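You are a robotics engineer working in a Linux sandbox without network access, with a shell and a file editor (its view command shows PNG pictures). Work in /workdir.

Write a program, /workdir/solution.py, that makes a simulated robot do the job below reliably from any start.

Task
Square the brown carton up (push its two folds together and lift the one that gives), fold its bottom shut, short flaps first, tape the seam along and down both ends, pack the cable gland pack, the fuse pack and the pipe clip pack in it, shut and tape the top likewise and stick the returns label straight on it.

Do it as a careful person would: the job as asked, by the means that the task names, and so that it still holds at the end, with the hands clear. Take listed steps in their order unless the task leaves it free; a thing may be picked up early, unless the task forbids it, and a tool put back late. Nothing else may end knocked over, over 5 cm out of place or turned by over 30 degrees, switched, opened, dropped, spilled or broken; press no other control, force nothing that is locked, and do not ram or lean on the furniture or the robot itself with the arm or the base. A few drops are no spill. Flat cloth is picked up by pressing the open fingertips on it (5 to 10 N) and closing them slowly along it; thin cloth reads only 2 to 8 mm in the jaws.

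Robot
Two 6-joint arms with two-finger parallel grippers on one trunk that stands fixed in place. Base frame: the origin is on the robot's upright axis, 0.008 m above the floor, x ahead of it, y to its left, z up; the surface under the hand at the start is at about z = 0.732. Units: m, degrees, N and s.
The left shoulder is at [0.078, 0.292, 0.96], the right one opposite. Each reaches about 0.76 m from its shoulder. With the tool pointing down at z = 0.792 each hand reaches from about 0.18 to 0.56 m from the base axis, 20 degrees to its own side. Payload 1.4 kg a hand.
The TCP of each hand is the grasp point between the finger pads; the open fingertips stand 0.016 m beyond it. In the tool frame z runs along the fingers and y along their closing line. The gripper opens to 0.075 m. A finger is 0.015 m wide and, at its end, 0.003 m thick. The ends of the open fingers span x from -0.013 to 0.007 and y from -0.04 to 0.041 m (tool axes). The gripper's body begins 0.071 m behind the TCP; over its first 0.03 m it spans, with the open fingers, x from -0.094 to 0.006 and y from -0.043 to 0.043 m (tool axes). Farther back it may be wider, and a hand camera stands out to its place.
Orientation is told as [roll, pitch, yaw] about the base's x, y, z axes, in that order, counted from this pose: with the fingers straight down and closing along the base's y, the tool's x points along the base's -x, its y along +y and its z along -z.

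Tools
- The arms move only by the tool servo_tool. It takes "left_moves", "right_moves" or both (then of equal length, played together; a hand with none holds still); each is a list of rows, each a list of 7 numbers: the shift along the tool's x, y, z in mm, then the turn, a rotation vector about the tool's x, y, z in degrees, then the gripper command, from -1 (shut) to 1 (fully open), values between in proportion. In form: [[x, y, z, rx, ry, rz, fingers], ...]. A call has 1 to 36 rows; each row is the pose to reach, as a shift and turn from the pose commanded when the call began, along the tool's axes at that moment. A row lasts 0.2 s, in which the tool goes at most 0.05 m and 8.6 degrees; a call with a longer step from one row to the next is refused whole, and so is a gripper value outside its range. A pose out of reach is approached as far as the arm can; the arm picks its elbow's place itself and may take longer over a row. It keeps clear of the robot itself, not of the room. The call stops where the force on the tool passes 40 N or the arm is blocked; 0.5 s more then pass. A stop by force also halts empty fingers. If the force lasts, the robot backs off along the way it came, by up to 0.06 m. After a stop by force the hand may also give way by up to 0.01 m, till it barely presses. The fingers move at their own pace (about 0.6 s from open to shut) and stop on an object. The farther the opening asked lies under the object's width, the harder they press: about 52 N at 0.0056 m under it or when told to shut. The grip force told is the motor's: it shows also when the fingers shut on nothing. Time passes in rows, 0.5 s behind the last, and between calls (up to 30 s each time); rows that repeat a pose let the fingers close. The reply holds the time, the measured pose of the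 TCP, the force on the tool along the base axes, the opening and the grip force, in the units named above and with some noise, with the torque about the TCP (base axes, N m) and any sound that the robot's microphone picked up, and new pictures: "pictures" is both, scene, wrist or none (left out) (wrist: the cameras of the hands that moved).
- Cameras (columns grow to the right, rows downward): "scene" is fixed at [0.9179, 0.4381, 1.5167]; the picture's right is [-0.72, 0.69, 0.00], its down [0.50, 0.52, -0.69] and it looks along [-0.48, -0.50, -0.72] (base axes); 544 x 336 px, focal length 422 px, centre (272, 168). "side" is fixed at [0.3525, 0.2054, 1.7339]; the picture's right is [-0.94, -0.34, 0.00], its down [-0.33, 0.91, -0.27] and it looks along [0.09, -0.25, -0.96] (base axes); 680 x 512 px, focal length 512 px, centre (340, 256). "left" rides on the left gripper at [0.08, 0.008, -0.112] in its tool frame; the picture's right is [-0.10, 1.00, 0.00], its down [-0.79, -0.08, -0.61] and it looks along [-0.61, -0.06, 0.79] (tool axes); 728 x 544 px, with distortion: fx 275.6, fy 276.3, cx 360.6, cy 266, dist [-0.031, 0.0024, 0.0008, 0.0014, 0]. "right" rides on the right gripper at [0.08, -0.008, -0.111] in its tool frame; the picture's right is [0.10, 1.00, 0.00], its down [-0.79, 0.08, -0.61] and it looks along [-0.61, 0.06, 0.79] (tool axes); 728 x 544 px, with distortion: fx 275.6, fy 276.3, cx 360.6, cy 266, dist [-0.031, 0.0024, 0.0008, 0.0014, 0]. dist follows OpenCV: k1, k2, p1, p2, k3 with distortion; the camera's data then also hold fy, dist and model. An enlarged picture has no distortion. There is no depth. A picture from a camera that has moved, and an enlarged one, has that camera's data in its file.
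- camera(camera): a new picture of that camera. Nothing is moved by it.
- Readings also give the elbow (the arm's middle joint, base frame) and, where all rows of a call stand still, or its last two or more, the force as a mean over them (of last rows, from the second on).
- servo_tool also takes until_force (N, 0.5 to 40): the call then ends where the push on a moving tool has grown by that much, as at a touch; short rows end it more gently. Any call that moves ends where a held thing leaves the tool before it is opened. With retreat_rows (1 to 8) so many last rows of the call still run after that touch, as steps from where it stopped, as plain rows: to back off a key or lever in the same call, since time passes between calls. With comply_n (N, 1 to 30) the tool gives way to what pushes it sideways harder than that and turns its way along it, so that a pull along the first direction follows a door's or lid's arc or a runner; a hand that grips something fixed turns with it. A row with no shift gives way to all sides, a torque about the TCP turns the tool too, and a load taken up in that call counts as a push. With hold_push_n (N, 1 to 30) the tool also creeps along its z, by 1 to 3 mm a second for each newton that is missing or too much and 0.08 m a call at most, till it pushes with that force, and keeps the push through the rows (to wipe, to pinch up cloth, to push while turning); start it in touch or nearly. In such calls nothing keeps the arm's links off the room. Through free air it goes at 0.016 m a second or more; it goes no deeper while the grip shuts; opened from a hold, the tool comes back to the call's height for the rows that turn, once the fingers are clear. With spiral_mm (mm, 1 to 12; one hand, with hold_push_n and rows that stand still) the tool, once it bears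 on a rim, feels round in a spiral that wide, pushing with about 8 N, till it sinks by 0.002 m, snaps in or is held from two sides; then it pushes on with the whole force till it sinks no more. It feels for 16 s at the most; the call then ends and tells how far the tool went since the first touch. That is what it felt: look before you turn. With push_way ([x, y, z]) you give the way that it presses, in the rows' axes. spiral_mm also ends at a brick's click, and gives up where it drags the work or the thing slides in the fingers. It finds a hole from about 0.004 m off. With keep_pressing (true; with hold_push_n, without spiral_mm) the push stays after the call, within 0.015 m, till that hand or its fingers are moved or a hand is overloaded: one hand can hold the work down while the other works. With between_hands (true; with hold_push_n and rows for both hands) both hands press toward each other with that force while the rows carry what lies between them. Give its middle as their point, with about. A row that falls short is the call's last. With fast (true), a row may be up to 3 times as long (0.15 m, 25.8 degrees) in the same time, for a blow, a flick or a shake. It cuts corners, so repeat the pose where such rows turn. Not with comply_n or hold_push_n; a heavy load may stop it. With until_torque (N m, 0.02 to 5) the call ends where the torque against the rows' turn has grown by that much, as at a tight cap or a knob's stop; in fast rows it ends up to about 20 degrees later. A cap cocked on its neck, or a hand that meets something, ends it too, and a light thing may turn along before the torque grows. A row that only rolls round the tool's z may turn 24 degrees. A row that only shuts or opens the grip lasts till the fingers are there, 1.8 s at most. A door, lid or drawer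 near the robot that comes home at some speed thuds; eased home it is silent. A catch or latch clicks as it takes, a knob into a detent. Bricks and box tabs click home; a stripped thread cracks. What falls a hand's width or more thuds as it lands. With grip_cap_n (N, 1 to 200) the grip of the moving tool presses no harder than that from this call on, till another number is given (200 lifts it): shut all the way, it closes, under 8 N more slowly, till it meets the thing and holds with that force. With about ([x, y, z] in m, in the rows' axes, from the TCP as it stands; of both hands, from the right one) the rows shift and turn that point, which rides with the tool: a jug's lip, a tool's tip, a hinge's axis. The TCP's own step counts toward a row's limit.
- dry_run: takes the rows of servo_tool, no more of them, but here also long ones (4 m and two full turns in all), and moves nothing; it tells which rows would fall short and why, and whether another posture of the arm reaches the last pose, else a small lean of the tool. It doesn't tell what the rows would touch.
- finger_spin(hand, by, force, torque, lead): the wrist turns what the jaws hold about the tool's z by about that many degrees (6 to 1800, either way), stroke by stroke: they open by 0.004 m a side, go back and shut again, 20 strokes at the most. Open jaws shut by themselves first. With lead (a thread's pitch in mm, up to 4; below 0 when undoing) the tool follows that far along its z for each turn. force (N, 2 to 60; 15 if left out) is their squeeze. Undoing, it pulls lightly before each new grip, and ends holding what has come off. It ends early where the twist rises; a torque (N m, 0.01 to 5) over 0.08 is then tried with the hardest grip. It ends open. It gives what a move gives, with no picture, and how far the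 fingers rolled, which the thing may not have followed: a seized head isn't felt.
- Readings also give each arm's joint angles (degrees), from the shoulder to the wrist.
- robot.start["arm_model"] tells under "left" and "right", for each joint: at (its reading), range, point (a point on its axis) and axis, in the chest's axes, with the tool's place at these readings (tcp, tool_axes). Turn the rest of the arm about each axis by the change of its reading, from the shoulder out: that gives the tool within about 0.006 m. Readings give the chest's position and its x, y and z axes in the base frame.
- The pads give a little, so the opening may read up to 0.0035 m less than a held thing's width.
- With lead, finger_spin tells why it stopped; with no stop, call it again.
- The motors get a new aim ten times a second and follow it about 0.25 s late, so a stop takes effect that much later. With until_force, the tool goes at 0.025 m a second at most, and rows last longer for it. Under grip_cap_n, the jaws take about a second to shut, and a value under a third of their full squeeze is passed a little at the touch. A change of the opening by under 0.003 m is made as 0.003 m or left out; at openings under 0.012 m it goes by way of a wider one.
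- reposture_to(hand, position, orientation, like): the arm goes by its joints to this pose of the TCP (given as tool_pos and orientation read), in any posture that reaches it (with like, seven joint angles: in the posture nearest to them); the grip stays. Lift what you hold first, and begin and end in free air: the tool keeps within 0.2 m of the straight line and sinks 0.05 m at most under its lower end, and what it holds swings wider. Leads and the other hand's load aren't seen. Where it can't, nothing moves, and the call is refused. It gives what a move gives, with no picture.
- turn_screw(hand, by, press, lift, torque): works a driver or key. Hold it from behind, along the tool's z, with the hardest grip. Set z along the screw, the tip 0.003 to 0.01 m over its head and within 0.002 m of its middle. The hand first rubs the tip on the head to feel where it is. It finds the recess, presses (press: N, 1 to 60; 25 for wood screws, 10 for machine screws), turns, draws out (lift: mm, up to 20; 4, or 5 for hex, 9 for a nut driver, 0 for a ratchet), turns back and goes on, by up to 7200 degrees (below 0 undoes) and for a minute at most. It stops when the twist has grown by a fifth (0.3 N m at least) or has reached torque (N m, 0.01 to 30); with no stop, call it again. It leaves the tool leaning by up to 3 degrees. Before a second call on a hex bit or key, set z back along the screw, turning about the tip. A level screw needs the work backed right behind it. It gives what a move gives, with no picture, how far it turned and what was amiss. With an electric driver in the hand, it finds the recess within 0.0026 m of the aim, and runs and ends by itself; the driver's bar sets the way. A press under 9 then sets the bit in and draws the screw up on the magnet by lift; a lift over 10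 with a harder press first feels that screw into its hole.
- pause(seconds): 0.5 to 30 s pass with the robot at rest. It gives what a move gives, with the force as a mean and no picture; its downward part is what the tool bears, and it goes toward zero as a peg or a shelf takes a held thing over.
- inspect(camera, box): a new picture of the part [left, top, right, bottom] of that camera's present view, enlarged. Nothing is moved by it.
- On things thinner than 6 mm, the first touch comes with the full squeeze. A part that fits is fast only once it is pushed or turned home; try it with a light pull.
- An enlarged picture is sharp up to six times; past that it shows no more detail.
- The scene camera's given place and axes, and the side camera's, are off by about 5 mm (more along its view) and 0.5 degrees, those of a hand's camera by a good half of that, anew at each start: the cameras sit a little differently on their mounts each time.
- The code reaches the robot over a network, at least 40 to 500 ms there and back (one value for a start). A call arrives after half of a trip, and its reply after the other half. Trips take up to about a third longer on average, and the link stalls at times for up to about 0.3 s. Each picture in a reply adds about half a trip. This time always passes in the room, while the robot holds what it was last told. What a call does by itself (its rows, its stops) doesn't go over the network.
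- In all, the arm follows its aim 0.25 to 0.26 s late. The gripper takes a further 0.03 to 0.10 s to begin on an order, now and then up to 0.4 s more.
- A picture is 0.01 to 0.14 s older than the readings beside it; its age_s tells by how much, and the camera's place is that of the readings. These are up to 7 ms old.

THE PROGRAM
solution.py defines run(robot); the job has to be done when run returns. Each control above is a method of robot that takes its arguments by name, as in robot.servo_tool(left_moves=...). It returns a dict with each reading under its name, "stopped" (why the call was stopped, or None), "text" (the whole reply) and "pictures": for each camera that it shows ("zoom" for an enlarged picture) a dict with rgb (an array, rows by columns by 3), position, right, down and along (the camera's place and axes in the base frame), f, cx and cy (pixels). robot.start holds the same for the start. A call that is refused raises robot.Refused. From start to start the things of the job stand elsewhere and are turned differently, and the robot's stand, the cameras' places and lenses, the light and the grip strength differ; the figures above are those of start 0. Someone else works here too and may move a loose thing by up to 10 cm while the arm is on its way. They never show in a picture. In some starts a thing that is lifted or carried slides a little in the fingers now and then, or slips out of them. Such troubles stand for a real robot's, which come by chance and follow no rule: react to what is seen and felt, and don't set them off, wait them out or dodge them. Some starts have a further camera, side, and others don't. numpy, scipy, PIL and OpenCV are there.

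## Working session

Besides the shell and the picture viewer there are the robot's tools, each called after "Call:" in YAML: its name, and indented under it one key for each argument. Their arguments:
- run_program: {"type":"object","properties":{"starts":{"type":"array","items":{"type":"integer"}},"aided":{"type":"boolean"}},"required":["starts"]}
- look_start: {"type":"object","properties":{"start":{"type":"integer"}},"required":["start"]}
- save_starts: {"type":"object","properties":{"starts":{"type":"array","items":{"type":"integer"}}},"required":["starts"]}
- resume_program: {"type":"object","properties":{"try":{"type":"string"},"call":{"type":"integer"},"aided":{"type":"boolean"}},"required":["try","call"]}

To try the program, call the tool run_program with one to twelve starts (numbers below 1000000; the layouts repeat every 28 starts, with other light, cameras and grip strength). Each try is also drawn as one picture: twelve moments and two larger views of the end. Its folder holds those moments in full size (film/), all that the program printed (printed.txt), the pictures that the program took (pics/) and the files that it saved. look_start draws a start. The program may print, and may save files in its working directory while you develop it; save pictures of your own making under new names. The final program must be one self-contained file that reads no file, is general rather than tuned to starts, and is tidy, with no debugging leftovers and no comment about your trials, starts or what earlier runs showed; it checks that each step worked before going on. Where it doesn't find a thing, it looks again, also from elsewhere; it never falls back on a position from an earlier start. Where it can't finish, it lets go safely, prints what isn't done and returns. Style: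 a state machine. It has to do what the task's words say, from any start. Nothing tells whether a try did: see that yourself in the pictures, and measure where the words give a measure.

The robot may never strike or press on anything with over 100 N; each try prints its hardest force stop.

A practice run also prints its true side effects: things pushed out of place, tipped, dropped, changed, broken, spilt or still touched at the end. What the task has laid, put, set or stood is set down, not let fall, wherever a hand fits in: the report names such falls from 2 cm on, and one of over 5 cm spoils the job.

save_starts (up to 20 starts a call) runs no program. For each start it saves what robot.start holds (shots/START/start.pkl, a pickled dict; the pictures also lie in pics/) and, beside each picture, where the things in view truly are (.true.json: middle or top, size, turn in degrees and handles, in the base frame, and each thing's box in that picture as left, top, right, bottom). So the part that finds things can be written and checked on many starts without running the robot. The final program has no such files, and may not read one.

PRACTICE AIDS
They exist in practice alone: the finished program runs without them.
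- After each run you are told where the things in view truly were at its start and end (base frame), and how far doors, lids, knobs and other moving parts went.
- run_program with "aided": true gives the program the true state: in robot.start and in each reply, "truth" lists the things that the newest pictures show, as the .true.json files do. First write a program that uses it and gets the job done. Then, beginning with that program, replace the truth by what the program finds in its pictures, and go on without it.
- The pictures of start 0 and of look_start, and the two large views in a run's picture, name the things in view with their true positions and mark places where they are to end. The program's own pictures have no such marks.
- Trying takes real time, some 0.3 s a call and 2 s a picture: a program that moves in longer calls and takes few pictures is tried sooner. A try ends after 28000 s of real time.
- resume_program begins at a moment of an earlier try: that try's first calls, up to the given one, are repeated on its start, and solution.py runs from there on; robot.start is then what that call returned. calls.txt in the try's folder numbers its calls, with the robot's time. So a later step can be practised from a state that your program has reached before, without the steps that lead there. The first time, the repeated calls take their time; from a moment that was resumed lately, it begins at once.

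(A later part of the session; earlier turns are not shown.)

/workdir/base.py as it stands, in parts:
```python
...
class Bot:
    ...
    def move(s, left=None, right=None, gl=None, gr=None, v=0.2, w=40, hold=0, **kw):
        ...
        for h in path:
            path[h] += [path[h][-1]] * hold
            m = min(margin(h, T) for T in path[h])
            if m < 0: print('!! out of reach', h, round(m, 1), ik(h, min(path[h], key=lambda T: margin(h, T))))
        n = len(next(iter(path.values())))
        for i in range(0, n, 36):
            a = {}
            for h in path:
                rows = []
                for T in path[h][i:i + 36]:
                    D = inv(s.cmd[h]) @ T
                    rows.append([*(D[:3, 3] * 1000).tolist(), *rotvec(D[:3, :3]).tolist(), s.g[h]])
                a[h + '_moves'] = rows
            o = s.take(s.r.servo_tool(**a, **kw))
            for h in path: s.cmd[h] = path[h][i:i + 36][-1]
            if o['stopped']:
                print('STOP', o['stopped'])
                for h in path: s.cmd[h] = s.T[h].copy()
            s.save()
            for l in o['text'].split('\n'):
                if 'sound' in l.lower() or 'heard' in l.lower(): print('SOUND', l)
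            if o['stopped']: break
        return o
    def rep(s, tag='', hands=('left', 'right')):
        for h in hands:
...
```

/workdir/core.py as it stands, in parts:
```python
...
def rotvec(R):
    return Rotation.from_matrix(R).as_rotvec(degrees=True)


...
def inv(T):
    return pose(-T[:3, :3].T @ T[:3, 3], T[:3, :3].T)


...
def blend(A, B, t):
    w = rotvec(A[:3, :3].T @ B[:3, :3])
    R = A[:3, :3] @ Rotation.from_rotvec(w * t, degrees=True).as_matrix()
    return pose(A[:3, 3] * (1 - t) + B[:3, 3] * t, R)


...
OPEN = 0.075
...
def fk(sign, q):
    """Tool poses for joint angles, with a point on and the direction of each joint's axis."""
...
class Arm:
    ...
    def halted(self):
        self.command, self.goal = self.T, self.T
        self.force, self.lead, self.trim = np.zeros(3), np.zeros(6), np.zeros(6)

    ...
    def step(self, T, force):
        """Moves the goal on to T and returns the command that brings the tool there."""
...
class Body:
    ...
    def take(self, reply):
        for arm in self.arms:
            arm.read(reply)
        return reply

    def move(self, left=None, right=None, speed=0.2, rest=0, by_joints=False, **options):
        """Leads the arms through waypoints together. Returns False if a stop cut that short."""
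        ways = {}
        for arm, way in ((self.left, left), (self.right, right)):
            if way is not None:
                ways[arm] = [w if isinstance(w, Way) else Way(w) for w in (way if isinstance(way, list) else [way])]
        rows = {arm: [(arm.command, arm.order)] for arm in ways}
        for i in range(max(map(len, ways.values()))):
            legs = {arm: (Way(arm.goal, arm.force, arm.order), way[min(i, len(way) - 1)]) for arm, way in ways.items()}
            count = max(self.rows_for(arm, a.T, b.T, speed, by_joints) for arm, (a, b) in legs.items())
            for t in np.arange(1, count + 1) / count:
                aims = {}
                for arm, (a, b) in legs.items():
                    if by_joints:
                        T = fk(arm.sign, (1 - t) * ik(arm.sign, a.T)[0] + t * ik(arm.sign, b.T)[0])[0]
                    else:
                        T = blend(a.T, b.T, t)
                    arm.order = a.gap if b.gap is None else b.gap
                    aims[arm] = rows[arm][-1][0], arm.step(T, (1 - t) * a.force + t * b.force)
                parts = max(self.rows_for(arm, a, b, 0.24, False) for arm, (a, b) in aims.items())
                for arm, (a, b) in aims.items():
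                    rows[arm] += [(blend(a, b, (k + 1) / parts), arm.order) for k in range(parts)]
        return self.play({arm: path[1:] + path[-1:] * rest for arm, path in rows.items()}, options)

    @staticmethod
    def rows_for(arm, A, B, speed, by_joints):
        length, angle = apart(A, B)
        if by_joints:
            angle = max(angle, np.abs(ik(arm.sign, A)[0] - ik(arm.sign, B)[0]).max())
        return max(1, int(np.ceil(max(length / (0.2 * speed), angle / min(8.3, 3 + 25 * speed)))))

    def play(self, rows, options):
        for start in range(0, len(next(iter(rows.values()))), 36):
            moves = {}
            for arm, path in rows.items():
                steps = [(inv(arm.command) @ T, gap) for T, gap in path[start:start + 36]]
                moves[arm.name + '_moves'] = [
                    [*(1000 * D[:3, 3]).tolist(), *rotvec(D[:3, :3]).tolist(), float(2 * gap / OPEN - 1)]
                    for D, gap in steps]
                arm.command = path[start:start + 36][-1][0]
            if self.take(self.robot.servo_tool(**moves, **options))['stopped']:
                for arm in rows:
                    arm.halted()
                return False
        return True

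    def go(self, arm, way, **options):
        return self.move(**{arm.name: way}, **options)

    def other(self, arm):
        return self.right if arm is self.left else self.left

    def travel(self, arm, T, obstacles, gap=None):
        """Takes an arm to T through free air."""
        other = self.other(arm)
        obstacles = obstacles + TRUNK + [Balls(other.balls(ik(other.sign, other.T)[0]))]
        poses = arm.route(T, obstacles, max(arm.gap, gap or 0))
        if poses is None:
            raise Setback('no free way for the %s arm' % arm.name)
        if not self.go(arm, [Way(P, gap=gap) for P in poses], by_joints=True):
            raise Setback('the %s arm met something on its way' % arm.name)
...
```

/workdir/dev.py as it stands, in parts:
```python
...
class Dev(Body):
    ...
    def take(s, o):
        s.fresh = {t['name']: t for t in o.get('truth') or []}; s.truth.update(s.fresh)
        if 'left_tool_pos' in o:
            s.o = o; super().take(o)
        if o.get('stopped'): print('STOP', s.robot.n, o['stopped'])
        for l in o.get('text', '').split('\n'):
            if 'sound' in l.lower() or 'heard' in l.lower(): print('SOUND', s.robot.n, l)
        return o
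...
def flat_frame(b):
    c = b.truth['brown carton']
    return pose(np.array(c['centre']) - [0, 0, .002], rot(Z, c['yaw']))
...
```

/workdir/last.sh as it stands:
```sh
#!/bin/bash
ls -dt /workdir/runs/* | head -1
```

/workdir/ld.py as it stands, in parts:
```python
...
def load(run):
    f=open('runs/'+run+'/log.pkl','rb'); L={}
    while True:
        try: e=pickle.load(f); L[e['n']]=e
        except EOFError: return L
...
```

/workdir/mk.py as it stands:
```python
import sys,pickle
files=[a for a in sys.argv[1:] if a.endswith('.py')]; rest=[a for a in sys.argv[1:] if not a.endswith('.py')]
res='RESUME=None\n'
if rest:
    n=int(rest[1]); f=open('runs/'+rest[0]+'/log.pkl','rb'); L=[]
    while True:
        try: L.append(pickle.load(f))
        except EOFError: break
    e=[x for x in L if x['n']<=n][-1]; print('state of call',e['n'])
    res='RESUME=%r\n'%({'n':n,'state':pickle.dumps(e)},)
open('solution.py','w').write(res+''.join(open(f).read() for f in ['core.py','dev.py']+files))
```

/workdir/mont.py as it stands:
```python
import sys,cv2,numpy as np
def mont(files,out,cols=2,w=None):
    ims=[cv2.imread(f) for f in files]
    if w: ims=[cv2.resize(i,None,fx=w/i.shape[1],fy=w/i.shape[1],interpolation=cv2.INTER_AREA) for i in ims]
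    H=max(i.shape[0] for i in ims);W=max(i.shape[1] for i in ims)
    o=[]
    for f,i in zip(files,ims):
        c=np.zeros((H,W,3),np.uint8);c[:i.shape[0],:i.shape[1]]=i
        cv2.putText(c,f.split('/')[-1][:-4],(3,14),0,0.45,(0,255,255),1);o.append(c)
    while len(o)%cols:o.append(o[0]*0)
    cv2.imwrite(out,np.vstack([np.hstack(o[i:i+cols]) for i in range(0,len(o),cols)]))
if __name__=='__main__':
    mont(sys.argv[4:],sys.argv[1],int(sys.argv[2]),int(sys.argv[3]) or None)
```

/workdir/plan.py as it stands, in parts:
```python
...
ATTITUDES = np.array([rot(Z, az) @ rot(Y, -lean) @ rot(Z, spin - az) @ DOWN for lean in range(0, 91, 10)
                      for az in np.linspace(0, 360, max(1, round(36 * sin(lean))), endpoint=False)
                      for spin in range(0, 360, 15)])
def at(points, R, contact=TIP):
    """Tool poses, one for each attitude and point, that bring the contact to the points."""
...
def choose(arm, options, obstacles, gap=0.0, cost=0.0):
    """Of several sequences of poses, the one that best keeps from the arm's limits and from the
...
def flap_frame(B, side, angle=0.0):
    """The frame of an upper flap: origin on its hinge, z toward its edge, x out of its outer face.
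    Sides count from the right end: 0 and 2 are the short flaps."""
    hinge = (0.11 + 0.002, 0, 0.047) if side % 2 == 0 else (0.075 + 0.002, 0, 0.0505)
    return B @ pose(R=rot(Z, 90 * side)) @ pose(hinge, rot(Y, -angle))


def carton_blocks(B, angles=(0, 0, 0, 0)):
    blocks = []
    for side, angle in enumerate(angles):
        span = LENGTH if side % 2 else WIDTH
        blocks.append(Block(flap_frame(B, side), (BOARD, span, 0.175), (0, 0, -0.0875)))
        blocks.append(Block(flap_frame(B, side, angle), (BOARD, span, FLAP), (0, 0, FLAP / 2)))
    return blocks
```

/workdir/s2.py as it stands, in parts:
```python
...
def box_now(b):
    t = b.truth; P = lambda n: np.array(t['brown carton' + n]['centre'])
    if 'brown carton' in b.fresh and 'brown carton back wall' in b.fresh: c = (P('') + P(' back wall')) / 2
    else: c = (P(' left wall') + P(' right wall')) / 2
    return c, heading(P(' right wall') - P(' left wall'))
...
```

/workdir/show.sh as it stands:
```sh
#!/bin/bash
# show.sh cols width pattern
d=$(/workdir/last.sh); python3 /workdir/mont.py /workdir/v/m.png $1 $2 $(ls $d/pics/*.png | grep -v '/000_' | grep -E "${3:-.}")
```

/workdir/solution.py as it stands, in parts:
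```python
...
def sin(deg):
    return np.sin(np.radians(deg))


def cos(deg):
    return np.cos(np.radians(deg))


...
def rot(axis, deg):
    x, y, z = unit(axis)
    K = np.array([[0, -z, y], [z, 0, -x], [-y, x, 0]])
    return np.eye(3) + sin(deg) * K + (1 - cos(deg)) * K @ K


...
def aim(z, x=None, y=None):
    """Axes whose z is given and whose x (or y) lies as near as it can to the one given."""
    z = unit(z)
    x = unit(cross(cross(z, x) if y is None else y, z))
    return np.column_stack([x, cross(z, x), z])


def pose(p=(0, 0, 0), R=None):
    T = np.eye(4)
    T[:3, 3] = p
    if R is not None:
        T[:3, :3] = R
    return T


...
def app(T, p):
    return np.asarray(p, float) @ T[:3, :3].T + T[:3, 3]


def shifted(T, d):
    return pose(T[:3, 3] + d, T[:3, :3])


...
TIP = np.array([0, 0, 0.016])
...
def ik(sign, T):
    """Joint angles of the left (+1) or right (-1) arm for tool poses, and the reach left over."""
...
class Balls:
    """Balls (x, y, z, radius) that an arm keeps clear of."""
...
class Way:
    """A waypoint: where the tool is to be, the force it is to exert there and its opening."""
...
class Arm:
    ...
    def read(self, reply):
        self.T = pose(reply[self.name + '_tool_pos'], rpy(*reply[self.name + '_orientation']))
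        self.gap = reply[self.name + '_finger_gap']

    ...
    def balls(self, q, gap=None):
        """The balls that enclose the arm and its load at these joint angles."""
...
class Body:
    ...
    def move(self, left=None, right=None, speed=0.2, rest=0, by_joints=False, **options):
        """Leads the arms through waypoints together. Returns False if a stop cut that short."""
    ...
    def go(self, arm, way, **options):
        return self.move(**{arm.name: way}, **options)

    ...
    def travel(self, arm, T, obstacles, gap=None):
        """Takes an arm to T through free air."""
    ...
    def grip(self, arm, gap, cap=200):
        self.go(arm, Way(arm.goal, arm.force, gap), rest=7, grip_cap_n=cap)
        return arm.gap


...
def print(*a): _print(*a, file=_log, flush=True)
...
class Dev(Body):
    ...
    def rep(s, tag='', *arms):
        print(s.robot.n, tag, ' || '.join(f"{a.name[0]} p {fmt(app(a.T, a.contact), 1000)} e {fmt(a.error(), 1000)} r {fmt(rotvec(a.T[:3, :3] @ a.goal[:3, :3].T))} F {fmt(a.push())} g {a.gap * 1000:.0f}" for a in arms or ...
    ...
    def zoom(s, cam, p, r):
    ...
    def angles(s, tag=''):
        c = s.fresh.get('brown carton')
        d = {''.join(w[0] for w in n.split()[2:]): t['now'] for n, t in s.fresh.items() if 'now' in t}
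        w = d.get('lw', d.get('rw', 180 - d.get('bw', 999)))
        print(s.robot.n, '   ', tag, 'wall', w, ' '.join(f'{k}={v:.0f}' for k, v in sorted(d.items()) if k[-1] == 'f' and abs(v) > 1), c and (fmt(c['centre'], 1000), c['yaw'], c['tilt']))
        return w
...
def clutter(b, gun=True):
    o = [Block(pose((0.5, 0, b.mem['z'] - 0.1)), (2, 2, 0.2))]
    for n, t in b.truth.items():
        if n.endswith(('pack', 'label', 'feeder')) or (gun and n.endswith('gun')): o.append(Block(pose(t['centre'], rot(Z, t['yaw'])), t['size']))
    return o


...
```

Call:
resume_program:
  try: "030_start22"
  call: 49
  aided: true

```text
start 22: the program crashed; ended at 121 s after 6 calls; force stops 0; side effects: none; picture: runs/034_start22/film.png
truly, at the start (base frame, m): brown carton middle [0.388, 0.018, 0.744], turned -83.0 degrees; cable gland pack middle [0.334, 0.222, 0.762], turned -67.0 degrees; brown carton inside top [0.344, 0.013, 0.821], turned -83.0 degrees; fuse pack middle [0.437, 0.199, 0.752], turned -172.0 degrees; pipe clip pack middle [0.287, 0.366, 0.761], turned -46.0 degrees; returns label middle [0.553, 0.252, 0.817], turned -97.0 degrees; brown carton front bottom flap middle [0.3, 0.008, 0.744], turned to 0.0 degrees (shut 90.0, open 0.0); brown carton left bottom flap middle [0.299, 0.043, 0.751], turned to 0.0 degrees (shut 90.0, open 0.0); brown carton back bottom flap middle [0.318, -0.141, 0.753], turned to 0.0 degrees (shut 90.0, open 0.0); brown carton right bottom flap middle [0.326, -0.176, 0.747], turned to -0.0 degrees (shut 90.0, open 0.0); brown carton left wall middle [0.384, 0.053, 0.751], turned to 2.0 degrees (shut 90.0, open 0.0); brown carton back wall middle [0.406, -0.13, 0.753], turned to 178.0 degrees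 (shut 90.0, open 0.0); brown carton right wall middle [0.411, -0.166, 0.747], turned to 2.0 degrees (shut 90.0, open 0.0); brown carton front top flap middle [0.476, 0.029, 0.744], turned to 0.0 degrees (shut 90.0, open 0.0); brown carton left top flap middle [0.468, 0.064, 0.751], turned to 0.0 degrees (shut 90.0, open 0.0); brown carton back top flap middle [0.494, -0.12, 0.753], turned to 0.0 degrees (shut 90.0, open 0.0)
truly, at the end (base frame, m): brown carton middle [0.324, -0.107, 0.869], turned -70.0 degrees; cable gland pack middle [0.334, 0.222, 0.762], turned -67.0 degrees; brown carton inside top [0.397, -0.081, 0.913], turned -70.0 degrees; fuse pack middle [0.437, 0.199, 0.752], turned -172.0 degrees; pipe clip pack middle [0.287, 0.366, 0.761], turned -46.0 degrees; returns label middle [0.553, 0.252, 0.817], turned -97.0 degrees; brown carton left bottom flap middle [0.371, -0.011, 0.923], turned to 78.4 degrees (shut 90.0, open 0.0); brown carton right bottom flap middle [0.422, -0.151, 0.919], turned to 84.6 degrees (shut 90.0, open 0.0); brown carton left wall middle [0.359, 0.024, 0.869], turned to 89.7 degrees (shut 90.0, open 0.0); brown carton right wall middle [0.435, -0.186, 0.869], turned to 89.7 degrees (shut 90.0, open 0.0); brown carton front bottom flap middle [0.324, -0.107, 0.958], turned to 0.0 degrees (shut 90.0, open 0.0); brown carton back bottom flap middle [0.469, -0.055, 0.958], turned to 0.5 degrees (shut 90.0, open 0.0); brown carton back wall middle [0.469, -0.055, 0.869], turned to 90.3 degrees (shut 90.0, open 0.0); brown carton left top flap middle [0.359, 0.024, 0.784], turned to -0.0 degrees (shut 90.0, open 0.0); brown carton right top flap middle [0.435, -0.186, 0.784], turned to -0.0 degrees (shut 90.0, open 0.0);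 brown carton front top flap middle [0.324, -0.108, 0.78], turned to -0.7 degrees (shut 90.0, open 0.0)
truly, parts that move: brown carton front bottom flap turns from 90 (shut) to 0 (open) degrees: 0 at the start, 0 to 0 on the way, 0 at the end; brown carton left bottom flap turns from 90 (shut) to 0 (open) degrees: 0 at the start, 0 to 78.4 on the way, 78.4 at the end; brown carton back bottom flap turns from 90 (shut) to 0 (open) degrees: 0 at the start, 0 to 0.5 on the way, 0.5 at the end; brown carton right bottom flap turns from 90 (shut) to 0 (open) degrees: -0 at the start, -0 to 84.6 on the way, 84.6 at the end; brown carton left wall turns from 90 (shut) to 0 (open) degrees: 2 at the start, 2 to 89.7 on the way, 89.7 at the end; brown carton back wall turns from 90 (shut) to 0 (open) degrees: 178 at the start, 90.3 to 178 on the way, 90.3 at the end; brown carton right wall turns from 90 (shut) to 0 (open) degrees: 2 at the start, 2 to 89.7 on the way, 89.7 at the end; brown carton front top flap turns from 90 (shut) to 0 (open) degrees: 0 at the start, -0.7 to 0 on the way, -0.7 at the end
Traceback (most recent call last):
  File "solution.py", line 683, in run
    assert b.move(*(P[:n] for P in W), speed=0.08); b.rep(A[n - 1]); b.take(b.robot.pause(seconds=t)); b.angles()
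           ~~~~~~^^^^^^^^^^^^^^^^^^^^^^^^^^^^^^^^^
AssertionError
```

```bash
cd /workdir && cat $(./last.sh)/log.txt | cut -c1-150
```

```text
[ 0.396 -0.081  0.869] -70.10456866523435
[27.689 31.448 35.059 39.215 42.368 45.296 47.779 49.091]
[14.924 20.929 24.774 28.363 30.629 32.354 33.415 33.712]
52 120 l p 372,-14,936 e -2,5,41 r 0,1,0 F 6,-3,-19 g 0 || r p 423,-152,939 e 4,-9,43 r -1,-0,-0 F 7,1,-26 g 0
53      wall 89.7 lbf=78 rbf=85 ('324,-107,869', -70.0, 90)
54      wall 89.7 lbf=78 rbf=85 ('324,-107,869', -70.0, 90)
STOP 55 stopped in row 2 (left hand): the arm was blocked (hand on the other arm); the commanded pose is now the measured one
```

```bash
cd /workdir
cat > s4.py <<'E'
def straddle(B, side, roll, pitch, gap, d, up):
    H = flap_frame(B, side, roll)
    R = aim(cos(pitch) * B[:3, 0] - sin(pitch) * H[:3, 2], x=-H[:3, 2])
    inner = app(B, [-0.072, (2 - side) * (0.075 - d), 0.051 + up])
    return pose(inner + gap / 2 * H[:3, 0] - R @ [0.004, 0, 0.016], R)
def others(arm, P, gaps):
    return [[Balls(arm.balls(ik(arm.sign, T)[0], g) + [0, 0, 0, 0.01])] for T, g in zip(P, np.broadcast_to(gaps, len(P)))]
def longs(b, B, rest=65, F1=3):
    L, R = b.arms; F2 = 4 - F1; C = clutter(b)
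    def scene(s, a1=0, a2=0):
        A = [s, 0, s, 0]; A[F1] = a1; A[F2] = a2
        return C + carton_blocks(B, A)
    steps = [(15, 0.065, 0.022, 0.10), (15, 0.065, 0.022, 0.03), (15, 0.065, 0.02, 0), (35, 0.035, 0.014, 0), (55, 0.012, 0.01, 0.002)]
    gaps = [s[1] for s in steps]
    loose = lambda O: O[:len(C) + 2 * F1 + 1] + O[len(C) + 2 * F1 + 2:]
    S = choose(L, np.array([[straddle(B, F1, r, p, g, d, u) for r, g, d, u in steps] for p in range(20, 56, 5)]), [scene(rest), scene(rest), scene(92), loose(scene(92)), loose(scene(92))], gaps)
    pts = [app(B, [0.065, (F1 - 2) * 0.02, 0.049 + u]) for u in (0.09, 0.035, 0, 0, 0)]
    lean = 1 + ATTITUDES[:, 2, 2]
    P = choose(R, at(pts, ATTITUDES), [o + e for o, e in zip([scene(rest), scene(rest), scene(92), scene(92, 30), scene(92, 55)], others(L, S, gaps))], 0, 2 * lean)
    A = (55, 55, 72, 90)
    pts = [app(flap_frame(B, F1, a), [o, (F1 - 2) * 0.05, 0.055]) for a, o in zip(A, (0.04, 0.003, 0.003, 0.003))]
    A2 = (0, 20, 40, 60, 75, 90); g2 = 0.045
    def push(a, pitch, yaw):
        Rr = rot(Z, yaw) @ rot(B[:3, 0], (F2 - 2) * np.interp(a, [60, 90], [12, 0])) @ aim(cos(pitch) * B[:3, 0] - sin(pitch) * Z, x=-Z)
        H = flap_frame(B, F2, a); y = Rr[:, 1] * np.sign(Rr[:, 1] @ flap_frame(B, F2)[:3, 0])
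        return pose(app(H, [0.003, (2 - F2) * 0.065, 0.055]) - y * g2 / 2 - Rr @ TIP, Rr)
    opts = [(p, y) for p in range(30, 71, 10) for y in range(-20, 21, 10)]
    U = choose(L, np.array([[push(a, *o) for a in A2] for o in opts]), [scene(90, 90, a) for a in A2], g2, np.array([abs(y) / 50 + abs(p - 45) / 50 for p, y in opts]))
    Q = choose(R, at(pts + pts[-1:] * 2, ATTITUDES), [scene(90, a) + e for a, e in zip(A, others(L, [S[-1]] * 4, 0.012))] + others(L, U[[0, -1]], g2), 0, 2 * lean)
    b.travel(R, P[0], scene(rest), 0); b.travel(L, S[0], scene(rest), gaps[0])
    for k in range(1, 5):
        assert b.move(Way(S[k], -2 * Z * (k > 1), gaps[k]), Way(P[k], -2 * Z * (k > 1)), speed=0.08); b.rep(k); b.angles()
    b.grip(L, 0, 15); b.rep(); b.angles(); b.zoom('scene', B[:3, 3] + 0.05 * Z, 0.2)
    b.go(R, [P[0], shifted(Q[0], 0.03 * Z), Q[0]], speed=0.15); b.go(R, Way(Q[1], -3 * flap_frame(B, F1, 55)[:3, 0]), speed=0.06); b.rep(); b.angles()
    b.go(L, Way(L.goal, gap=0.015), rest=2); b.go(L, shifted(L.goal, -0.07 * B[:3, 0] + 0.02 * Z), speed=0.08); b.rep(); b.angles()
    b.go(R, [Way(Q[2], -6 * Z), Way(Q[3], -14 * Z)], speed=0.06); b.rep(); b.angles()
    first = shifted(U[0], 0.018 * flap_frame(B, F2)[:3, 0])
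    b.travel(L, shifted(first, 0.045 * Z), scene(90, 90), g2 + 0.01); b.go(L, first, speed=0.08)
    for a, T in zip(A2, U):
        assert b.go(L, Way(T, -min(5, a / 5) * flap_frame(B, F2, a)[:3, 0] - 2 * Z * (a > 0), g2), speed=0.08); b.rep(a); b.angles()
    b.move(Way(U[-1], -14 * Z), Q[3], speed=0.05); b.go(R, shifted(Q[3], 0.08 * Z)); b.rep(); b.angles()
    b.zoom('scene', B[:3, 3] + 0.05 * Z, 0.2)
E
cat > e9.py <<'E'
def run(robot):
    b = Dev(robot)
    c, yaw = box_now(b); B = pose(c, rot(Z, yaw)); print(c, yaw)
    b.move(*(shifted(arm.goal, 0.06 * Z - arm.sign * 0.05 * B[:3, 0]) for arm in b.arms))
    longs(b, B)
E
cat > fake.py <<'E'
"""Runs solution.py against an ideal robot without contacts, to catch planning errors offline: fake.py try call"""
import sys,pickle,runpy,numpy as np,os
f=open('runs/'+sys.argv[1]+'/log.pkl','rb'); e=None
while True:
    try: x=pickle.load(f)
    except EOFError: break
    if x['n']<=int(sys.argv[2]): e=x
G=runpy.run_path('solution.py')
class R:
    Refused=RuntimeError
    start=dict(e['o'],truth=[e['truth'][n] for n in e['fresh']],stopped=None)
    def __getattr__(s,n): return lambda **k: dict(stopped=None)
D=G['Dev']; D.zoom=D.cam=lambda *a,**k:None; D.rep=lambda *a:None; D.angles=lambda *a:90
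old=D.play
def play(s,rows,o):
    r=old(s,rows,o)
    for a in rows: a.T=a.goal; a.gap=a.order
    return r
D.play=play
try: G['run'](R())
finally: print(open('log.txt').read())
E
python3 mk.py plan.py s1.py s2.py s3.py s4.py e9.py 030_start22 49; python3 fake.py 030_start22 49
```

```text
state of call 49
[ 0.396 -0.081  0.869] -70.10456866523435
choose left free 25 room 0.26 z [ 0.14 -0.82 -0.55] x [-0.39  0.47 -0.79]
choose right free 18 room 0.33 z [ 0.3   0.17 -0.94] x [-0.66 -0.68 -0.33]
choose left free 25 room 0.64 z [-0.14 -0.77 -0.63] x [-0.16  0.64 -0.75]
choose right free 30 room 1.78 z [ 0.3   0.17 -0.94] x [-0.69  0.71 -0.09]
```

Call:
resume_program:
  try: "030_start22"
  call: 49
  aided: true

```text
start 22: the program crashed; ended at 95 s after 7 calls; force stops 0; side effects: pk carton is still touched; pk carton right bottom is still touched; pk carton front bottom is still touched; pk carton left bottom is still touched; picture: runs/035_start22/film.png
truly, at the start (base frame, m): brown carton middle [0.388, 0.018, 0.744], turned -83.0 degrees; cable gland pack middle [0.334, 0.222, 0.762], turned -67.0 degrees; brown carton inside top [0.344, 0.013, 0.821], turned -83.0 degrees; fuse pack middle [0.437, 0.199, 0.752], turned -172.0 degrees; pipe clip pack middle [0.287, 0.366, 0.761], turned -46.0 degrees; returns label middle [0.553, 0.252, 0.817], turned -97.0 degrees; brown carton front bottom flap middle [0.3, 0.008, 0.744], turned to 0.0 degrees (shut 90.0, open 0.0); brown carton left bottom flap middle [0.299, 0.043, 0.751], turned to 0.0 degrees (shut 90.0, open 0.0); brown carton back bottom flap middle [0.318, -0.141, 0.753], turned to 0.0 degrees (shut 90.0, open 0.0); brown carton right bottom flap middle [0.326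, -0.176, 0.747], turned to -0.0 degrees (shut 90.0, open 0.0); brown carton left wall middle [0.384, 0.053, 0.751], turned to 2.0 degrees (shut 90.0, open 0.0); brown carton back wall middle [0.406, -0.13, 0.753], turned to 178.0 degrees (shut 90.0, open 0.0); brown carton right wall middle [0.411, -0.166, 0.747], turned to 2.0 degrees (shut 90.0, open 0.0); brown carton front top flap middle [0.476, 0.029, 0.744], turned to 0.0 degrees (shut 90.0, open 0.0); brown carton left top flap middle [0.468, 0.064, 0.751], turned to 0.0 degrees (shut 90.0, open 0.0); brown carton back top flap middle [0.494, -0.12, 0.753], turned to 0.0 degrees (shut 90.0, open 0.0)
truly, at the end (base frame, m): brown carton middle [0.332, -0.108, 0.87], turned -71.0 degrees; cable gland pack middle [0.334, 0.222, 0.762], turned -67.0 degrees; brown carton inside top [0.406, -0.084, 0.914], turned -71.0 degrees; fuse pack middle [0.437, 0.199, 0.752], turned -172.0 degrees; pipe clip pack middle [0.287, 0.366, 0.761], turned -46.0 degrees; returns label middle [0.553, 0.252, 0.817], turned -97.0 degrees; brown carton right bottom flap middle [0.427, -0.152, 0.912], turned to 96.4 degrees (shut 90.0, open 0.0); brown carton left bottom flap middle [0.383, -0.011, 0.918], turned to 87.6 degrees (shut 90.0, open 0.0); brown carton right wall middle [0.44, -0.187, 0.87], turned to 92.2 degrees (shut 90.0, open 0.0); brown carton front bottom flap middle [0.356, -0.1, 0.95], turned to 39.1 degrees (shut 90.0, open 0.0); brown carton left wall middle [0.369, 0.025, 0.87], turned to 92.2 degrees (shut 90.0, open 0.0); brown carton back bottom flap middle [0.477, -0.054, 0.958], turned to 0.5 degrees (shut 90.0, open 0.0); brown carton back wall middle [0.476, -0.054, 0.869], turned to 87.8 degrees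 (shut 90.0, open 0.0); brown carton right top flap middle [0.439, -0.187, 0.785], turned to -0.0 degrees (shut 90.0, open 0.0); brown carton left top flap middle [0.368, 0.025, 0.785], turned to -0.0 degrees (shut 90.0, open 0.0); brown carton front top flap middle [0.331, -0.109, 0.782], turned to -0.5 degrees (shut 90.0, open 0.0)
truly, parts that move: brown carton front bottom flap turns from 90 (shut) to 0 (open) degrees: 0 at the start, 0 to 39.1 on the way, 39.1 at the end; brown carton left bottom flap turns from 90 (shut) to 0 (open) degrees: 0 at the start, 0 to 100.3 on the way, 87.6 at the end; brown carton back bottom flap turns from 90 (shut) to 0 (open) degrees: 0 at the start, 0 to 0.5 on the way, 0.5 at the end; brown carton right bottom flap turns from 90 (shut) to 0 (open) degrees: -0 at the start, -0 to 96.4 on the way, 96.4 at the end; brown carton left wall turns from 90 (shut) to 0 (open) degrees: 2 at the start, 2 to 92.2 on the way, 92.2 at the end; brown carton back wall turns from 90 (shut) to 0 (open) degrees: 178 at the start, 87.8 to 178 on the way, 87.8 at the end; brown carton right wall turns from 90 (shut) to 0 (open) degrees: 2 at the start, 2 to 92.2 on the way, 92.2 at the end; brown carton front top flap turns from 90 (shut) to 0 (open) degrees: 0 at the start, -0.7 to 0 on the way, -0.5 at the end
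Traceback (most recent call last):
  File "solution.py", line 717, in run
    longs(b, B)
    ~~~~~^^^^^^
  File "solution.py", line 702, in longs
    assert b.move(Way(S[k], -2 * Z * (k > 1), gaps[k]), Way(P[k], -2 * Z * (k > 1)), speed=0.08); b.rep(k); b.angles()
           ~~~~~~^^^^^^^^^^^^^^^^^^^^^^^^^^^^^^^^^^^^^^^^^^^^^^^^^^^^^^^^^^^^^^^^^^^^^^^^^^^^^^^
AssertionError
```

```bash
cd /workdir && cat $(./last.sh)/log.txt | cut -c1-150; ./show.sh 2 600 zoom
```

```text
[ 0.396 -0.081  0.869] -70.10456866523435
choose left free 25 room 0.26 z [ 0.14 -0.82 -0.55] x [-0.39  0.47 -0.79]
choose right free 18 room 0.33 z [ 0.3   0.17 -0.94] x [-0.66 -0.68 -0.33]
choose left free 25 room 0.64 z [-0.14 -0.77 -0.63] x [-0.16  0.64 -0.75]
choose right free 30 room 1.78 z [ 0.3   0.17 -0.94] x [-0.69  0.71 -0.09]
53 1 l p 293,-44,960 e -1,-0,-1 r -0,0,-0 F 0,-1,-1 g 65 || r p 438,-135,952 e 1,0,-1 r -0,0,-0 F 0,0,0 g 0
53      wall 89.7 btf=1 lbf=78 rbf=85 ('324,-107,869', -70.0, 90)
54 2 l p 292,-44,931 e 0,0,-1 r -0,-0,-0 F 0,-2,-3 g 65 || r p 435,-136,917 e -2,-0,-1 r -0,0,-0 F 1,0,-3 g 0
54      wall 89.7 btf=1 lbf=100 rbf=96 ('325,-107,869', -70.0, 90)
55 3 l p 302,-40,932 e -2,0,-1 r 0,-1,-1 F -0,2,-0 g 34 || r p 437,-135,917 e -1,-0,-1 r -0,-0,-0 F 1,0,-3 g 0
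55      wall 91.8 btf=2 fbf=13 lbf=92 rbf=96 ('330,-105,869', -73.0, 90)
STOP 56 stopped in row 4 (left hand): the held thing left the tool; the commanded pose is now the measured onels: cannot access '/workdir/runs/035_start22/pics/*.png': No such file or directory
Traceback (most recent call last):
  File "/workdir/mont.py", line 13, in <module>
    mont(sys.argv[4:],sys.argv[1],int(sys.argv[2]),int(sys.argv[3]) or None)
    ~~~~^^^^^^^^^^^^^^^^^^^^^^^^^^^^^^^^^^^^^^^^^^^^^^^^^^^^^^^^^^^^^^^^^^^^
  File "/workdir/mont.py", line 5, in mont
    H=max(i.shape[0] for i in ims);W=max(i.shape[1] for i in ims)
ValueError: max() iterable argument is empty
```

View /workdir/v/m.png

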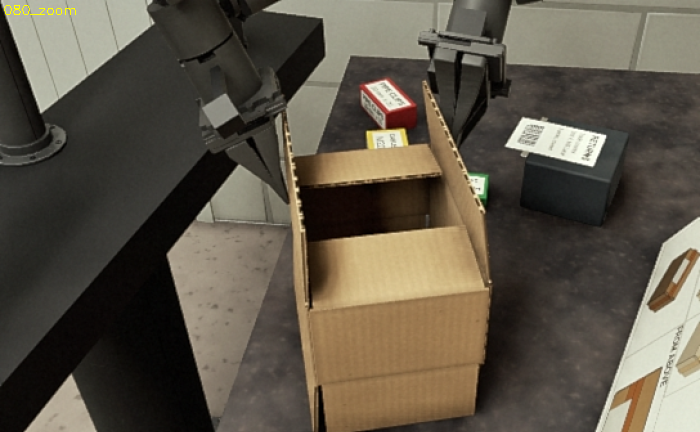

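```bash
cd /workdir && python3 - <<'E'
s=open('core.py').read()
a=s.index("        rows = {arm: [(arm.command, arm.order)] for arm in ways}"); b=s.index("    @staticmethod\n    def rows_for")
s=s[:a]+'''        rows = []
        for i in range(max(map(len, ways.values()))):
            legs = {arm: (Way(arm.goal, arm.force, arm.order), way[min(i, len(way) - 1)]) for arm, way in ways.items()}
            count = max(self.rows_for(arm, a.T, b.T, speed, by_joints) for arm, (a, b) in legs.items())
            for t in np.arange(1, count + 1) / count:
                rows.append({})
                for arm, (a, b) in legs.items():
                    if by_joints:
                        T = fk(arm.sign, (1 - t) * ik(arm.sign, a.T)[0] + t * ik(arm.sign, b.T)[0])[0]
                    else:
                        T = blend(a.T, b.T, t)
                    arm.order = a.gap if b.gap is None else b.gap if by_joints else (1 - t) * a.gap + t * b.gap
                    rows[-1][arm] = arm.step(T, (1 - t) * a.force + t * b.force), arm.order
        return self.play(rows + rows[-1:] * rest, options)

'''+s[b:]
a=s.index("    def play(self"); b=s.index("    def go(self")
s=s[:a]+'''    def play(self, rows, options):
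        """Sends rows of commands. Something that slides out of a hand which carries nothing is no reason to stop."""
        while rows:
            batch, last = [], {arm: arm.command for arm in rows[0]}
            for row in rows:
                parts = max(self.rows_for(arm, last[arm], T, 0.24, False) for arm, (T, _) in row.items())
                batch += [{arm: (blend(last[arm], T, (k + 1) / parts), gap) for arm, (T, gap) in row.items()}
                          for k in range(parts)]
                last = {arm: T for arm, (T, _) in row.items()}
            moves = {}
            for arm in last:
                steps = [(inv(arm.command) @ row[arm][0], row[arm][1]) for row in batch[:36]]
                moves[arm.name + '_moves'] = [
                    [*(1000 * D[:3, 3]).tolist(), *rotvec(D[:3, :3]).tolist(), min(1.0, float(2 * gap / OPEN - 1))]
                    for D, gap in steps]
                arm.command = batch[:36][-1][arm][0]
            stop = self.take(self.robot.servo_tool(**moves, **options))['stopped']
            rows = batch[int(re.search(r'\\d+|$', stop).group() or 36) if stop else 36:]
            if stop and 'left the tool' in stop and not any(arm.weight and arm.name + ' hand' in stop for arm in last):
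                rows = rows or batch[-1:]
                for arm in last:
                    arm.command = arm.T
            elif stop:
                for arm in last:
                    arm.halted()
                return False
        return True

'''+s[b:]
s='import re\n\n'+s
open('core.py','w').write(s)
s=open('dev.py').read()
s=s.replace("""        for arm, path in rows.items():
            T = np.array([T for T, _ in path]);""","""        for arm in rows[0]:
            T = np.array([r[arm][0] for r in rows]);""").replace("print('STOP', s.robot.n, o['stopped'])","print('STOP', s.robot.n, o['stopped'][11:].split('; the comm')[0])")
open('dev.py','w').write(s)
E
sed -i '1a rm -f v/m.png' show.sh; cat show.sh
python3 mk.py plan.py s1.py s2.py s3.py s4.py e9.py 030_start22 49; python3 fake.py 030_start22 49 | tail -2
```

```text
#!/bin/bash
rm -f v/m.png
# show.sh cols width pattern
d=$(/workdir/last.sh); python3 /workdir/mont.py /workdir/v/m.png $1 $2 $(ls $d/pics/*.png | grep -v '/000_' | grep -E "${3:-.}")
state of call 49
[ 0.396 -0.081  0.869] -70.10456866523435
Traceback (most recent call last):
  File "/workdir/fake.py", line 20, in <module>
    try: G['run'](R())
         ~~~~~~~~^^^^^
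  File "solution.py", line 728, in run
    b.move(*(shifted(arm.goal, 0.06 * Z - arm.sign * 0.05 * B[:3, 0]) for arm in b.arms))
    ~~~~~~^^^^^^^^^^^^^^^^^^^^^^^^^^^^^^^^^^^^^^^^^^^^^^^^^^^^^^^^^^^^^^^^^^^^^^^^^^^^^^^
  File "solution.py", line 353, in move
    return self.play(rows + rows[-1:] * rest, options)
           ~~~~~~~~~^^^^^^^^^^^^^^^^^^^^^^^^^^^^^^^^^^
  File "/workdir/fake.py", line 17, in play
    for a in rows: a.T=a.goal; a.gap=a.order
                       ^^^^^^
AttributeError: 'dict' object has no attribute 'goal'
```

Call:
resume_program:
  try: "030_start22"
  call: 49
  aided: true

```text
start 22: the program ran to its end; ended at 128 s after 27 calls; force stops 0; side effects: pk carton back bottom is still touched; pk carton right bottom is still touched; picture: runs/036_start22/film.png
truly, at the start (base frame, m): brown carton middle [0.388, 0.018, 0.744], turned -83.0 degrees; cable gland pack middle [0.334, 0.222, 0.762], turned -67.0 degrees; brown carton inside top [0.344, 0.013, 0.821], turned -83.0 degrees; fuse pack middle [0.437, 0.199, 0.752], turned -172.0 degrees; pipe clip pack middle [0.287, 0.366, 0.761], turned -46.0 degrees; returns label middle [0.553, 0.252, 0.817], turned -97.0 degrees; brown carton front bottom flap middle [0.3, 0.008, 0.744], turned to 0.0 degrees (shut 90.0, open 0.0); brown carton left bottom flap middle [0.299, 0.043, 0.751], turned to 0.0 degrees (shut 90.0, open 0.0); brown carton back bottom flap middle [0.318, -0.141, 0.753], turned to 0.0 degrees (shut 90.0, open 0.0); brown carton right bottom flap middle [0.326, -0.176, 0.747], turned to -0.0 degrees (shut 90.0, open 0.0); brown carton left wall middle [0.384, 0.053, 0.751], turned to 2.0 degrees (shut 90.0, open 0.0); brown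 carton back wall middle [0.406, -0.13, 0.753], turned to 178.0 degrees (shut 90.0, open 0.0); brown carton right wall middle [0.411, -0.166, 0.747], turned to 2.0 degrees (shut 90.0, open 0.0); brown carton front top flap middle [0.476, 0.029, 0.744], turned to 0.0 degrees (shut 90.0, open 0.0); brown carton left top flap middle [0.468, 0.064, 0.751], turned to 0.0 degrees (shut 90.0, open 0.0); brown carton back top flap middle [0.494, -0.12, 0.753], turned to 0.0 degrees (shut 90.0, open 0.0)
truly, at the end (base frame, m): brown carton middle [0.393, -0.067, 0.898], turned 27.0 degrees; cable gland pack middle [0.334, 0.222, 0.762], turned -67.0 degrees; brown carton inside top [0.355, 0.009, 0.925], turned 27.0 degrees; fuse pack middle [0.437, 0.199, 0.752], turned -172.0 degrees; pipe clip pack middle [0.287, 0.366, 0.761], turned -46.0 degrees; returns label middle [0.553, 0.252, 0.817], turned -97.0 degrees; brown carton back wall middle [0.321, 0.064, 0.864], turned to 88.2 degrees (shut 90.0, open 0.0); brown carton right bottom flap middle [0.423, 0.039, 0.912], turned to 113.6 degrees (shut 90.0, open 0.0); brown carton back bottom flap middle [0.314, 0.08, 0.952], turned to 3.6 degrees (shut 90.0, open 0.0); brown carton left bottom flap middle [0.285, -0.023, 0.934], turned to 78.5 degrees (shut 90.0, open 0.0); brown carton right wall middle [0.457, 0.049, 0.881], turned to 91.8 degrees (shut 90.0, open 0.0); brown carton front bottom flap middle [0.378, -0.037, 0.979], turned to 23.1 degrees (shut 90.0, open 0.0); brown carton back top flap middle [0.332, 0.044, 0.779], turned to 4.9 degrees (shut 90.0, open 0.0); brown carton left wall middle [0.258, -0.052, 0.881], turned to 91.8 degrees (shut 90.0, open 0.0); brown carton right top flap middle [0.465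, 0.032, 0.799], turned to 0.5 degrees (shut 90.0, open 0.0); brown carton front top flap middle [0.402, -0.084, 0.812], turned to 0.6 degrees (shut 90.0, open 0.0)
truly, parts that move: brown carton front bottom flap turns from 90 (shut) to 0 (open) degrees: 0 at the start, 0 to 55.1 on the way, 23.1 at the end; brown carton left bottom flap turns from 90 (shut) to 0 (open) degrees: 0 at the start, 0 to 99 on the way, 78.5 at the end; brown carton back bottom flap turns from 90 (shut) to 0 (open) degrees: 0 at the start, -1.4 to 5.8 on the way, 3.6 at the end; brown carton right bottom flap turns from 90 (shut) to 0 (open) degrees: -0 at the start, -0 to 113.6 on the way, 113.6 at the end; brown carton left wall turns from 90 (shut) to 0 (open) degrees: 2 at the start, 2 to 91.9 on the way, 91.8 at the end; brown carton back wall turns from 90 (shut) to 0 (open) degrees: 178 at the start, 88.1 to 178 on the way, 88.2 at the end; brown carton right wall turns from 90 (shut) to 0 (open) degrees: 2 at the start, 2 to 91.9 on the way, 91.8 at the end; brown carton front top flap turns from 90 (shut) to 0 (open) degrees: 0 at the start, -0.7 to 0.6 on the way, 0.6 at the end
```

```bash
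cd /workdir && tail -n +12 $(./last.sh)/log.txt | cut -c1-150; ./show.sh 2 600 zoom
```

```text
STOP 56 row 5 (left hand): the held thing left the tool
57 4 l p 313,-40,928 e 2,-2,-1 r -0,-1,0 F 0,2,-0 g 12 || r p 439,-134,918 e 2,1,-0 r -0,-0,-0 F 0,-0,-3 g 0
57      wall 91.4 fbf=47 lbf=89 rbf=97 ('331,-106,870', -73.0, 90)
58  l p 314,-40,927 e 3,-2,-2 r 0,-2,0 F -0,2,0 g 5 || r p 439,-135,918 e 2,1,-0 r -0,-0,-0 F 0,-0,-3 g 0
58      wall 91.5 fbf=52 lbf=89 rbf=99 ('328,-106,873', -73.0, 91)
62  l p 316,-40,927 e 6,-2,-2 r -0,-2,0 F -1,2,-0 g 3 || r p 385,-138,953 e 4,1,-0 r 0,-1,-0 F 1,1,-3 g 0
62      wall 90.6 fbf=55 lbf=90 rbf=88 ('333,-105,872', -71.0, 91)
64  l p 288,29,946 e 1,1,-3 r 1,-0,0 F -0,1,2 g 16 || r p 386,-137,952 e 4,3,-1 r 0,-1,0 F 1,0,-2 g 0
64      wall 88.1 fbf=39 lbf=89 rbf=84 ('312,-38,887', -64.0, 97)
65  l p 288,29,946 e 1,1,-3 r 1,-0,0 F -0,1,1 g 16 || r p 353,-160,878 e -40,-24,-44 r -7,10,0 F 0,-0,-1 g 0
65      wall 88.1 fbf=39 lbf=89 rbf=84 ('312,-38,887', -64.0, 97)
68 0 l p 428,-0,1014 e -0,-7,35 r -6,-0,0 F 1,-4,-10 g 47 || r p 351,-161,878 e -42,-25,-45 r -7,11,1 F 1,0,-1 g 0
68      wall 89.3 bbf=4 fbf=23 lbf=84 rbf=84 ('358,-122,903', -1.0, 90)
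69 20 l p 384,2,967 e -26,1,-10 r 2,7,-0 F 0,-1,-2 g 44 || r p 351,-161,878 e -42,-25,-45 r -7,11,1 F 1,0,-1 g 0
69      wall 90.0 fbf=23 lbf=83 rbf=84 ('408,-107,869', 27.0, 90)
70 40 l p 366,2,944 e -27,6,-25 r 4,8,-0 F -0,-1,-2 g 44 || r p 351,-161,878 e -42,-25,-45 r -7,11,1 F 1,0,-1 g 0
70      wall 90.0 fbf=23 lbf=83 rbf=84 ('402,-95,880', 27.0, 94)
71 60 l p 360,1,927 e -22,11,-27 r 5,7,1 F 0,-1,-2 g 44 || r p 351,-161,878 e -42,-25,-45 r -7,11,1 F 1,0,-1 g 0
71      wall 90.1 bbf=-1 fbf=23 lbf=82 rbf=92 ('399,-88,887', 27.0, 97)
72 75 l p 356,4,908 e -20,15,-31 r 6,6,1 F 1,-1,-2 g 44 || r p 351,-160,878 e -42,-25,-45 r -7,11,1 F 1,0,-1 g 0
72      wall 90.1 bbf=-1 fbf=23 lbf=82 rbf=102 ('396,-83,892', 27.0, 99)
73 90 l p 358,6,897 e -15,18,-26 r 5,6,2 F 1,-2,-5 g 44 || r p 351,-161,878 e -42,-25,-45 r -7,11,1 F 1,0,-1 g 0
73      wall 91.9 fbf=23 lbf=78 rbf=109 ('398,-76,896', 27.0, 101)
75  l p 354,17,887 e -19,29,-36 r 9,6,3 F 0,-2,-8 g 44 || r p 391,-135,1002 e -2,0,-1 r -0,0,-0 F -0,-1,2 g 0
75      wall 91.8 bbf=4 btf=5 fbf=23 lbf=78 rbf=114 ('393,-67,898', 27.0, 103)
```

```bash
cd /workdir && cat > e8.py <<'E'
def run(robot):
    b = Dev(robot); C = flat_frame(b); cx = C[:3, 0]; r = b.right
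    def tip(p, R): return C @ pose(np.array(p) - R @ TIP, R)
    R = aim([0.6, 0, -1], x=-Y)
    b.move(Way(tip([-0.09, 0, 0.05], R), gap=0), Way(tip([0.19, 0, 0.15], aim(-Z, x=-Y)), gap=0))
    b.move([tip([-0.09, 0, 0.008], R), Way(tip([-0.09, 0, 0.008], R), -20 * Z)], speed=0.04)
    for ax, t in ((Y, 0), (Y, 40), (Y, 15), (Y, -15), (Y, -30), (X, 30), (X + Y, 35), (X - Y, 35)):
        R = aim(-Z, x=-Y) @ rot(ax, -t); print('n in tool', (-R[2]).round(2))
        for f in (4,):
            b.move(right=[tip([0.19, -0.03, 0.03], R)]); b.move(right=[tip([0.19, -0.03, 0.013], R), Way(tip([0.19, -0.03, 0.012], R), -f * Z)], speed=0.04)
            for x in (0.15, 0.23):
                b.move(right=Way(tip([x, -0.03, 0.012], R), -f * Z), speed=0.04, rest=5); b.rep(x, r)
            b.angles(); b.move(right=tip([0.19, -0.03, 0.04], R))
E
python3 mk.py e8.py
```

```text
(no output)
```

Call:
run_program:
  starts: [22]
  aided: true

```text
start 22: the program ran to its end; ended at 93 s after 42 calls; force stops 0; side effects: pk carton left is still touched; picture: runs/037_start22/film.png
truly, at the start (base frame, m): brown carton middle [0.388, 0.018, 0.744], turned -83.0 degrees; cable gland pack middle [0.334, 0.222, 0.762], turned -67.0 degrees; brown carton inside top [0.344, 0.013, 0.821], turned -83.0 degrees; fuse pack middle [0.437, 0.199, 0.752], turned -172.0 degrees; pipe clip pack middle [0.287, 0.366, 0.761], turned -46.0 degrees; returns label middle [0.553, 0.252, 0.817], turned -97.0 degrees; brown carton front bottom flap middle [0.3, 0.008, 0.744], turned to 0.0 degrees (shut 90.0, open 0.0); brown carton left bottom flap middle [0.299, 0.043, 0.751], turned to 0.0 degrees (shut 90.0, open 0.0); brown carton back bottom flap middle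 [0.318, -0.141, 0.753], turned to 0.0 degrees (shut 90.0, open 0.0); brown carton right bottom flap middle [0.326, -0.176, 0.747], turned to -0.0 degrees (shut 90.0, open 0.0); brown carton left wall middle [0.384, 0.053, 0.751], turned to 2.0 degrees (shut 90.0, open 0.0); brown carton back wall middle [0.406, -0.13, 0.753], turned to 178.0 degrees (shut 90.0, open 0.0); brown carton right wall middle [0.411, -0.166, 0.747], turned to 2.0 degrees (shut 90.0, open 0.0); brown carton front top flap middle [0.476, 0.029, 0.744], turned to 0.0 degrees (shut 90.0, open 0.0); brown carton left top flap middle [0.468, 0.064, 0.751], turned to 0.0 degrees (shut 90.0, open 0.0); brown carton back top flap middle [0.494, -0.12, 0.753], turned to 0.0 degrees (shut 90.0, open 0.0)
truly, at the end (base frame, m): brown carton middle [0.392, 0.02, 0.744], turned -81.0 degrees; cable gland pack middle [0.334, 0.222, 0.762], turned -67.0 degrees; brown carton inside top [0.348, 0.013, 0.821], turned -81.0 degrees; fuse pack middle [0.437, 0.199, 0.752], turned -172.0 degrees; pipe clip pack middle [0.287, 0.366, 0.761], turned -46.0 degrees; returns label middle [0.553, 0.252, 0.817], turned -97.0 degrees; brown carton right wall middle [0.422, -0.163, 0.747], turned to 2.0 degrees (shut 90.0, open 0.0); brown carton left wall middle [0.386, 0.055, 0.75], turned to 2.1 degrees (shut 90.0, open 0.0); brown carton right bottom flap middle [0.338, -0.176, 0.747], turned to -0.0 degrees (shut 90.0, open 0.0); brown carton back wall middle [0.416, -0.128, 0.753], turned to 178.0 degrees (shut 90.0, open 0.0); brown carton back bottom flap middle [0.328, -0.142, 0.753], turned to 0.0 degrees (shut 90.0, open 0.0); brown carton left top flap middle [0.47, 0.068, 0.75], turned to 0.0 degrees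 (shut 90.0, open 0.0); brown carton left bottom flap middle [0.302, 0.041, 0.75], turned to 0.0 degrees (shut 90.0, open 0.0); brown carton right top flap middle [0.505, -0.149, 0.747], turned to -0.0 degrees (shut 90.0, open 0.0); brown carton front top flap middle [0.479, 0.034, 0.744], turned to 0.0 degrees (shut 90.0, open 0.0); brown carton front bottom flap middle [0.304, 0.006, 0.744], turned to 0.0 degrees (shut 90.0, open 0.0)
truly, parts that move: brown carton front bottom flap turns from 90 (shut) to 0 (open) degrees: 0 at the start, 0 to 0 on the way, 0 at the end; brown carton left bottom flap turns from 90 (shut) to 0 (open) degrees: 0 at the start, 0 to 0 on the way, 0 at the end; brown carton back bottom flap turns from 90 (shut) to 0 (open) degrees: 0 at the start, 0 to 0 on the way, 0 at the end; brown carton right bottom flap turns from 90 (shut) to 0 (open) degrees: -0 at the start, -0 to -0 on the way, -0 at the end; brown carton left wall turns from 90 (shut) to 0 (open) degrees: 2 at the start, 2 to 2.1 on the way, 2.1 at the end; brown carton back wall turns from 90 (shut) to 0 (open) degrees: 178 at the start, 178 to 178 on the way, 178 at the end; brown carton right wall turns from 90 (shut) to 0 (open) degrees: 2 at the start, 2 to 2 on the way, 2 at the end; brown carton front top flap turns from 90 (shut) to 0 (open) degrees: 0 at the start, 0 to 0 on the way, 0 at the end
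```

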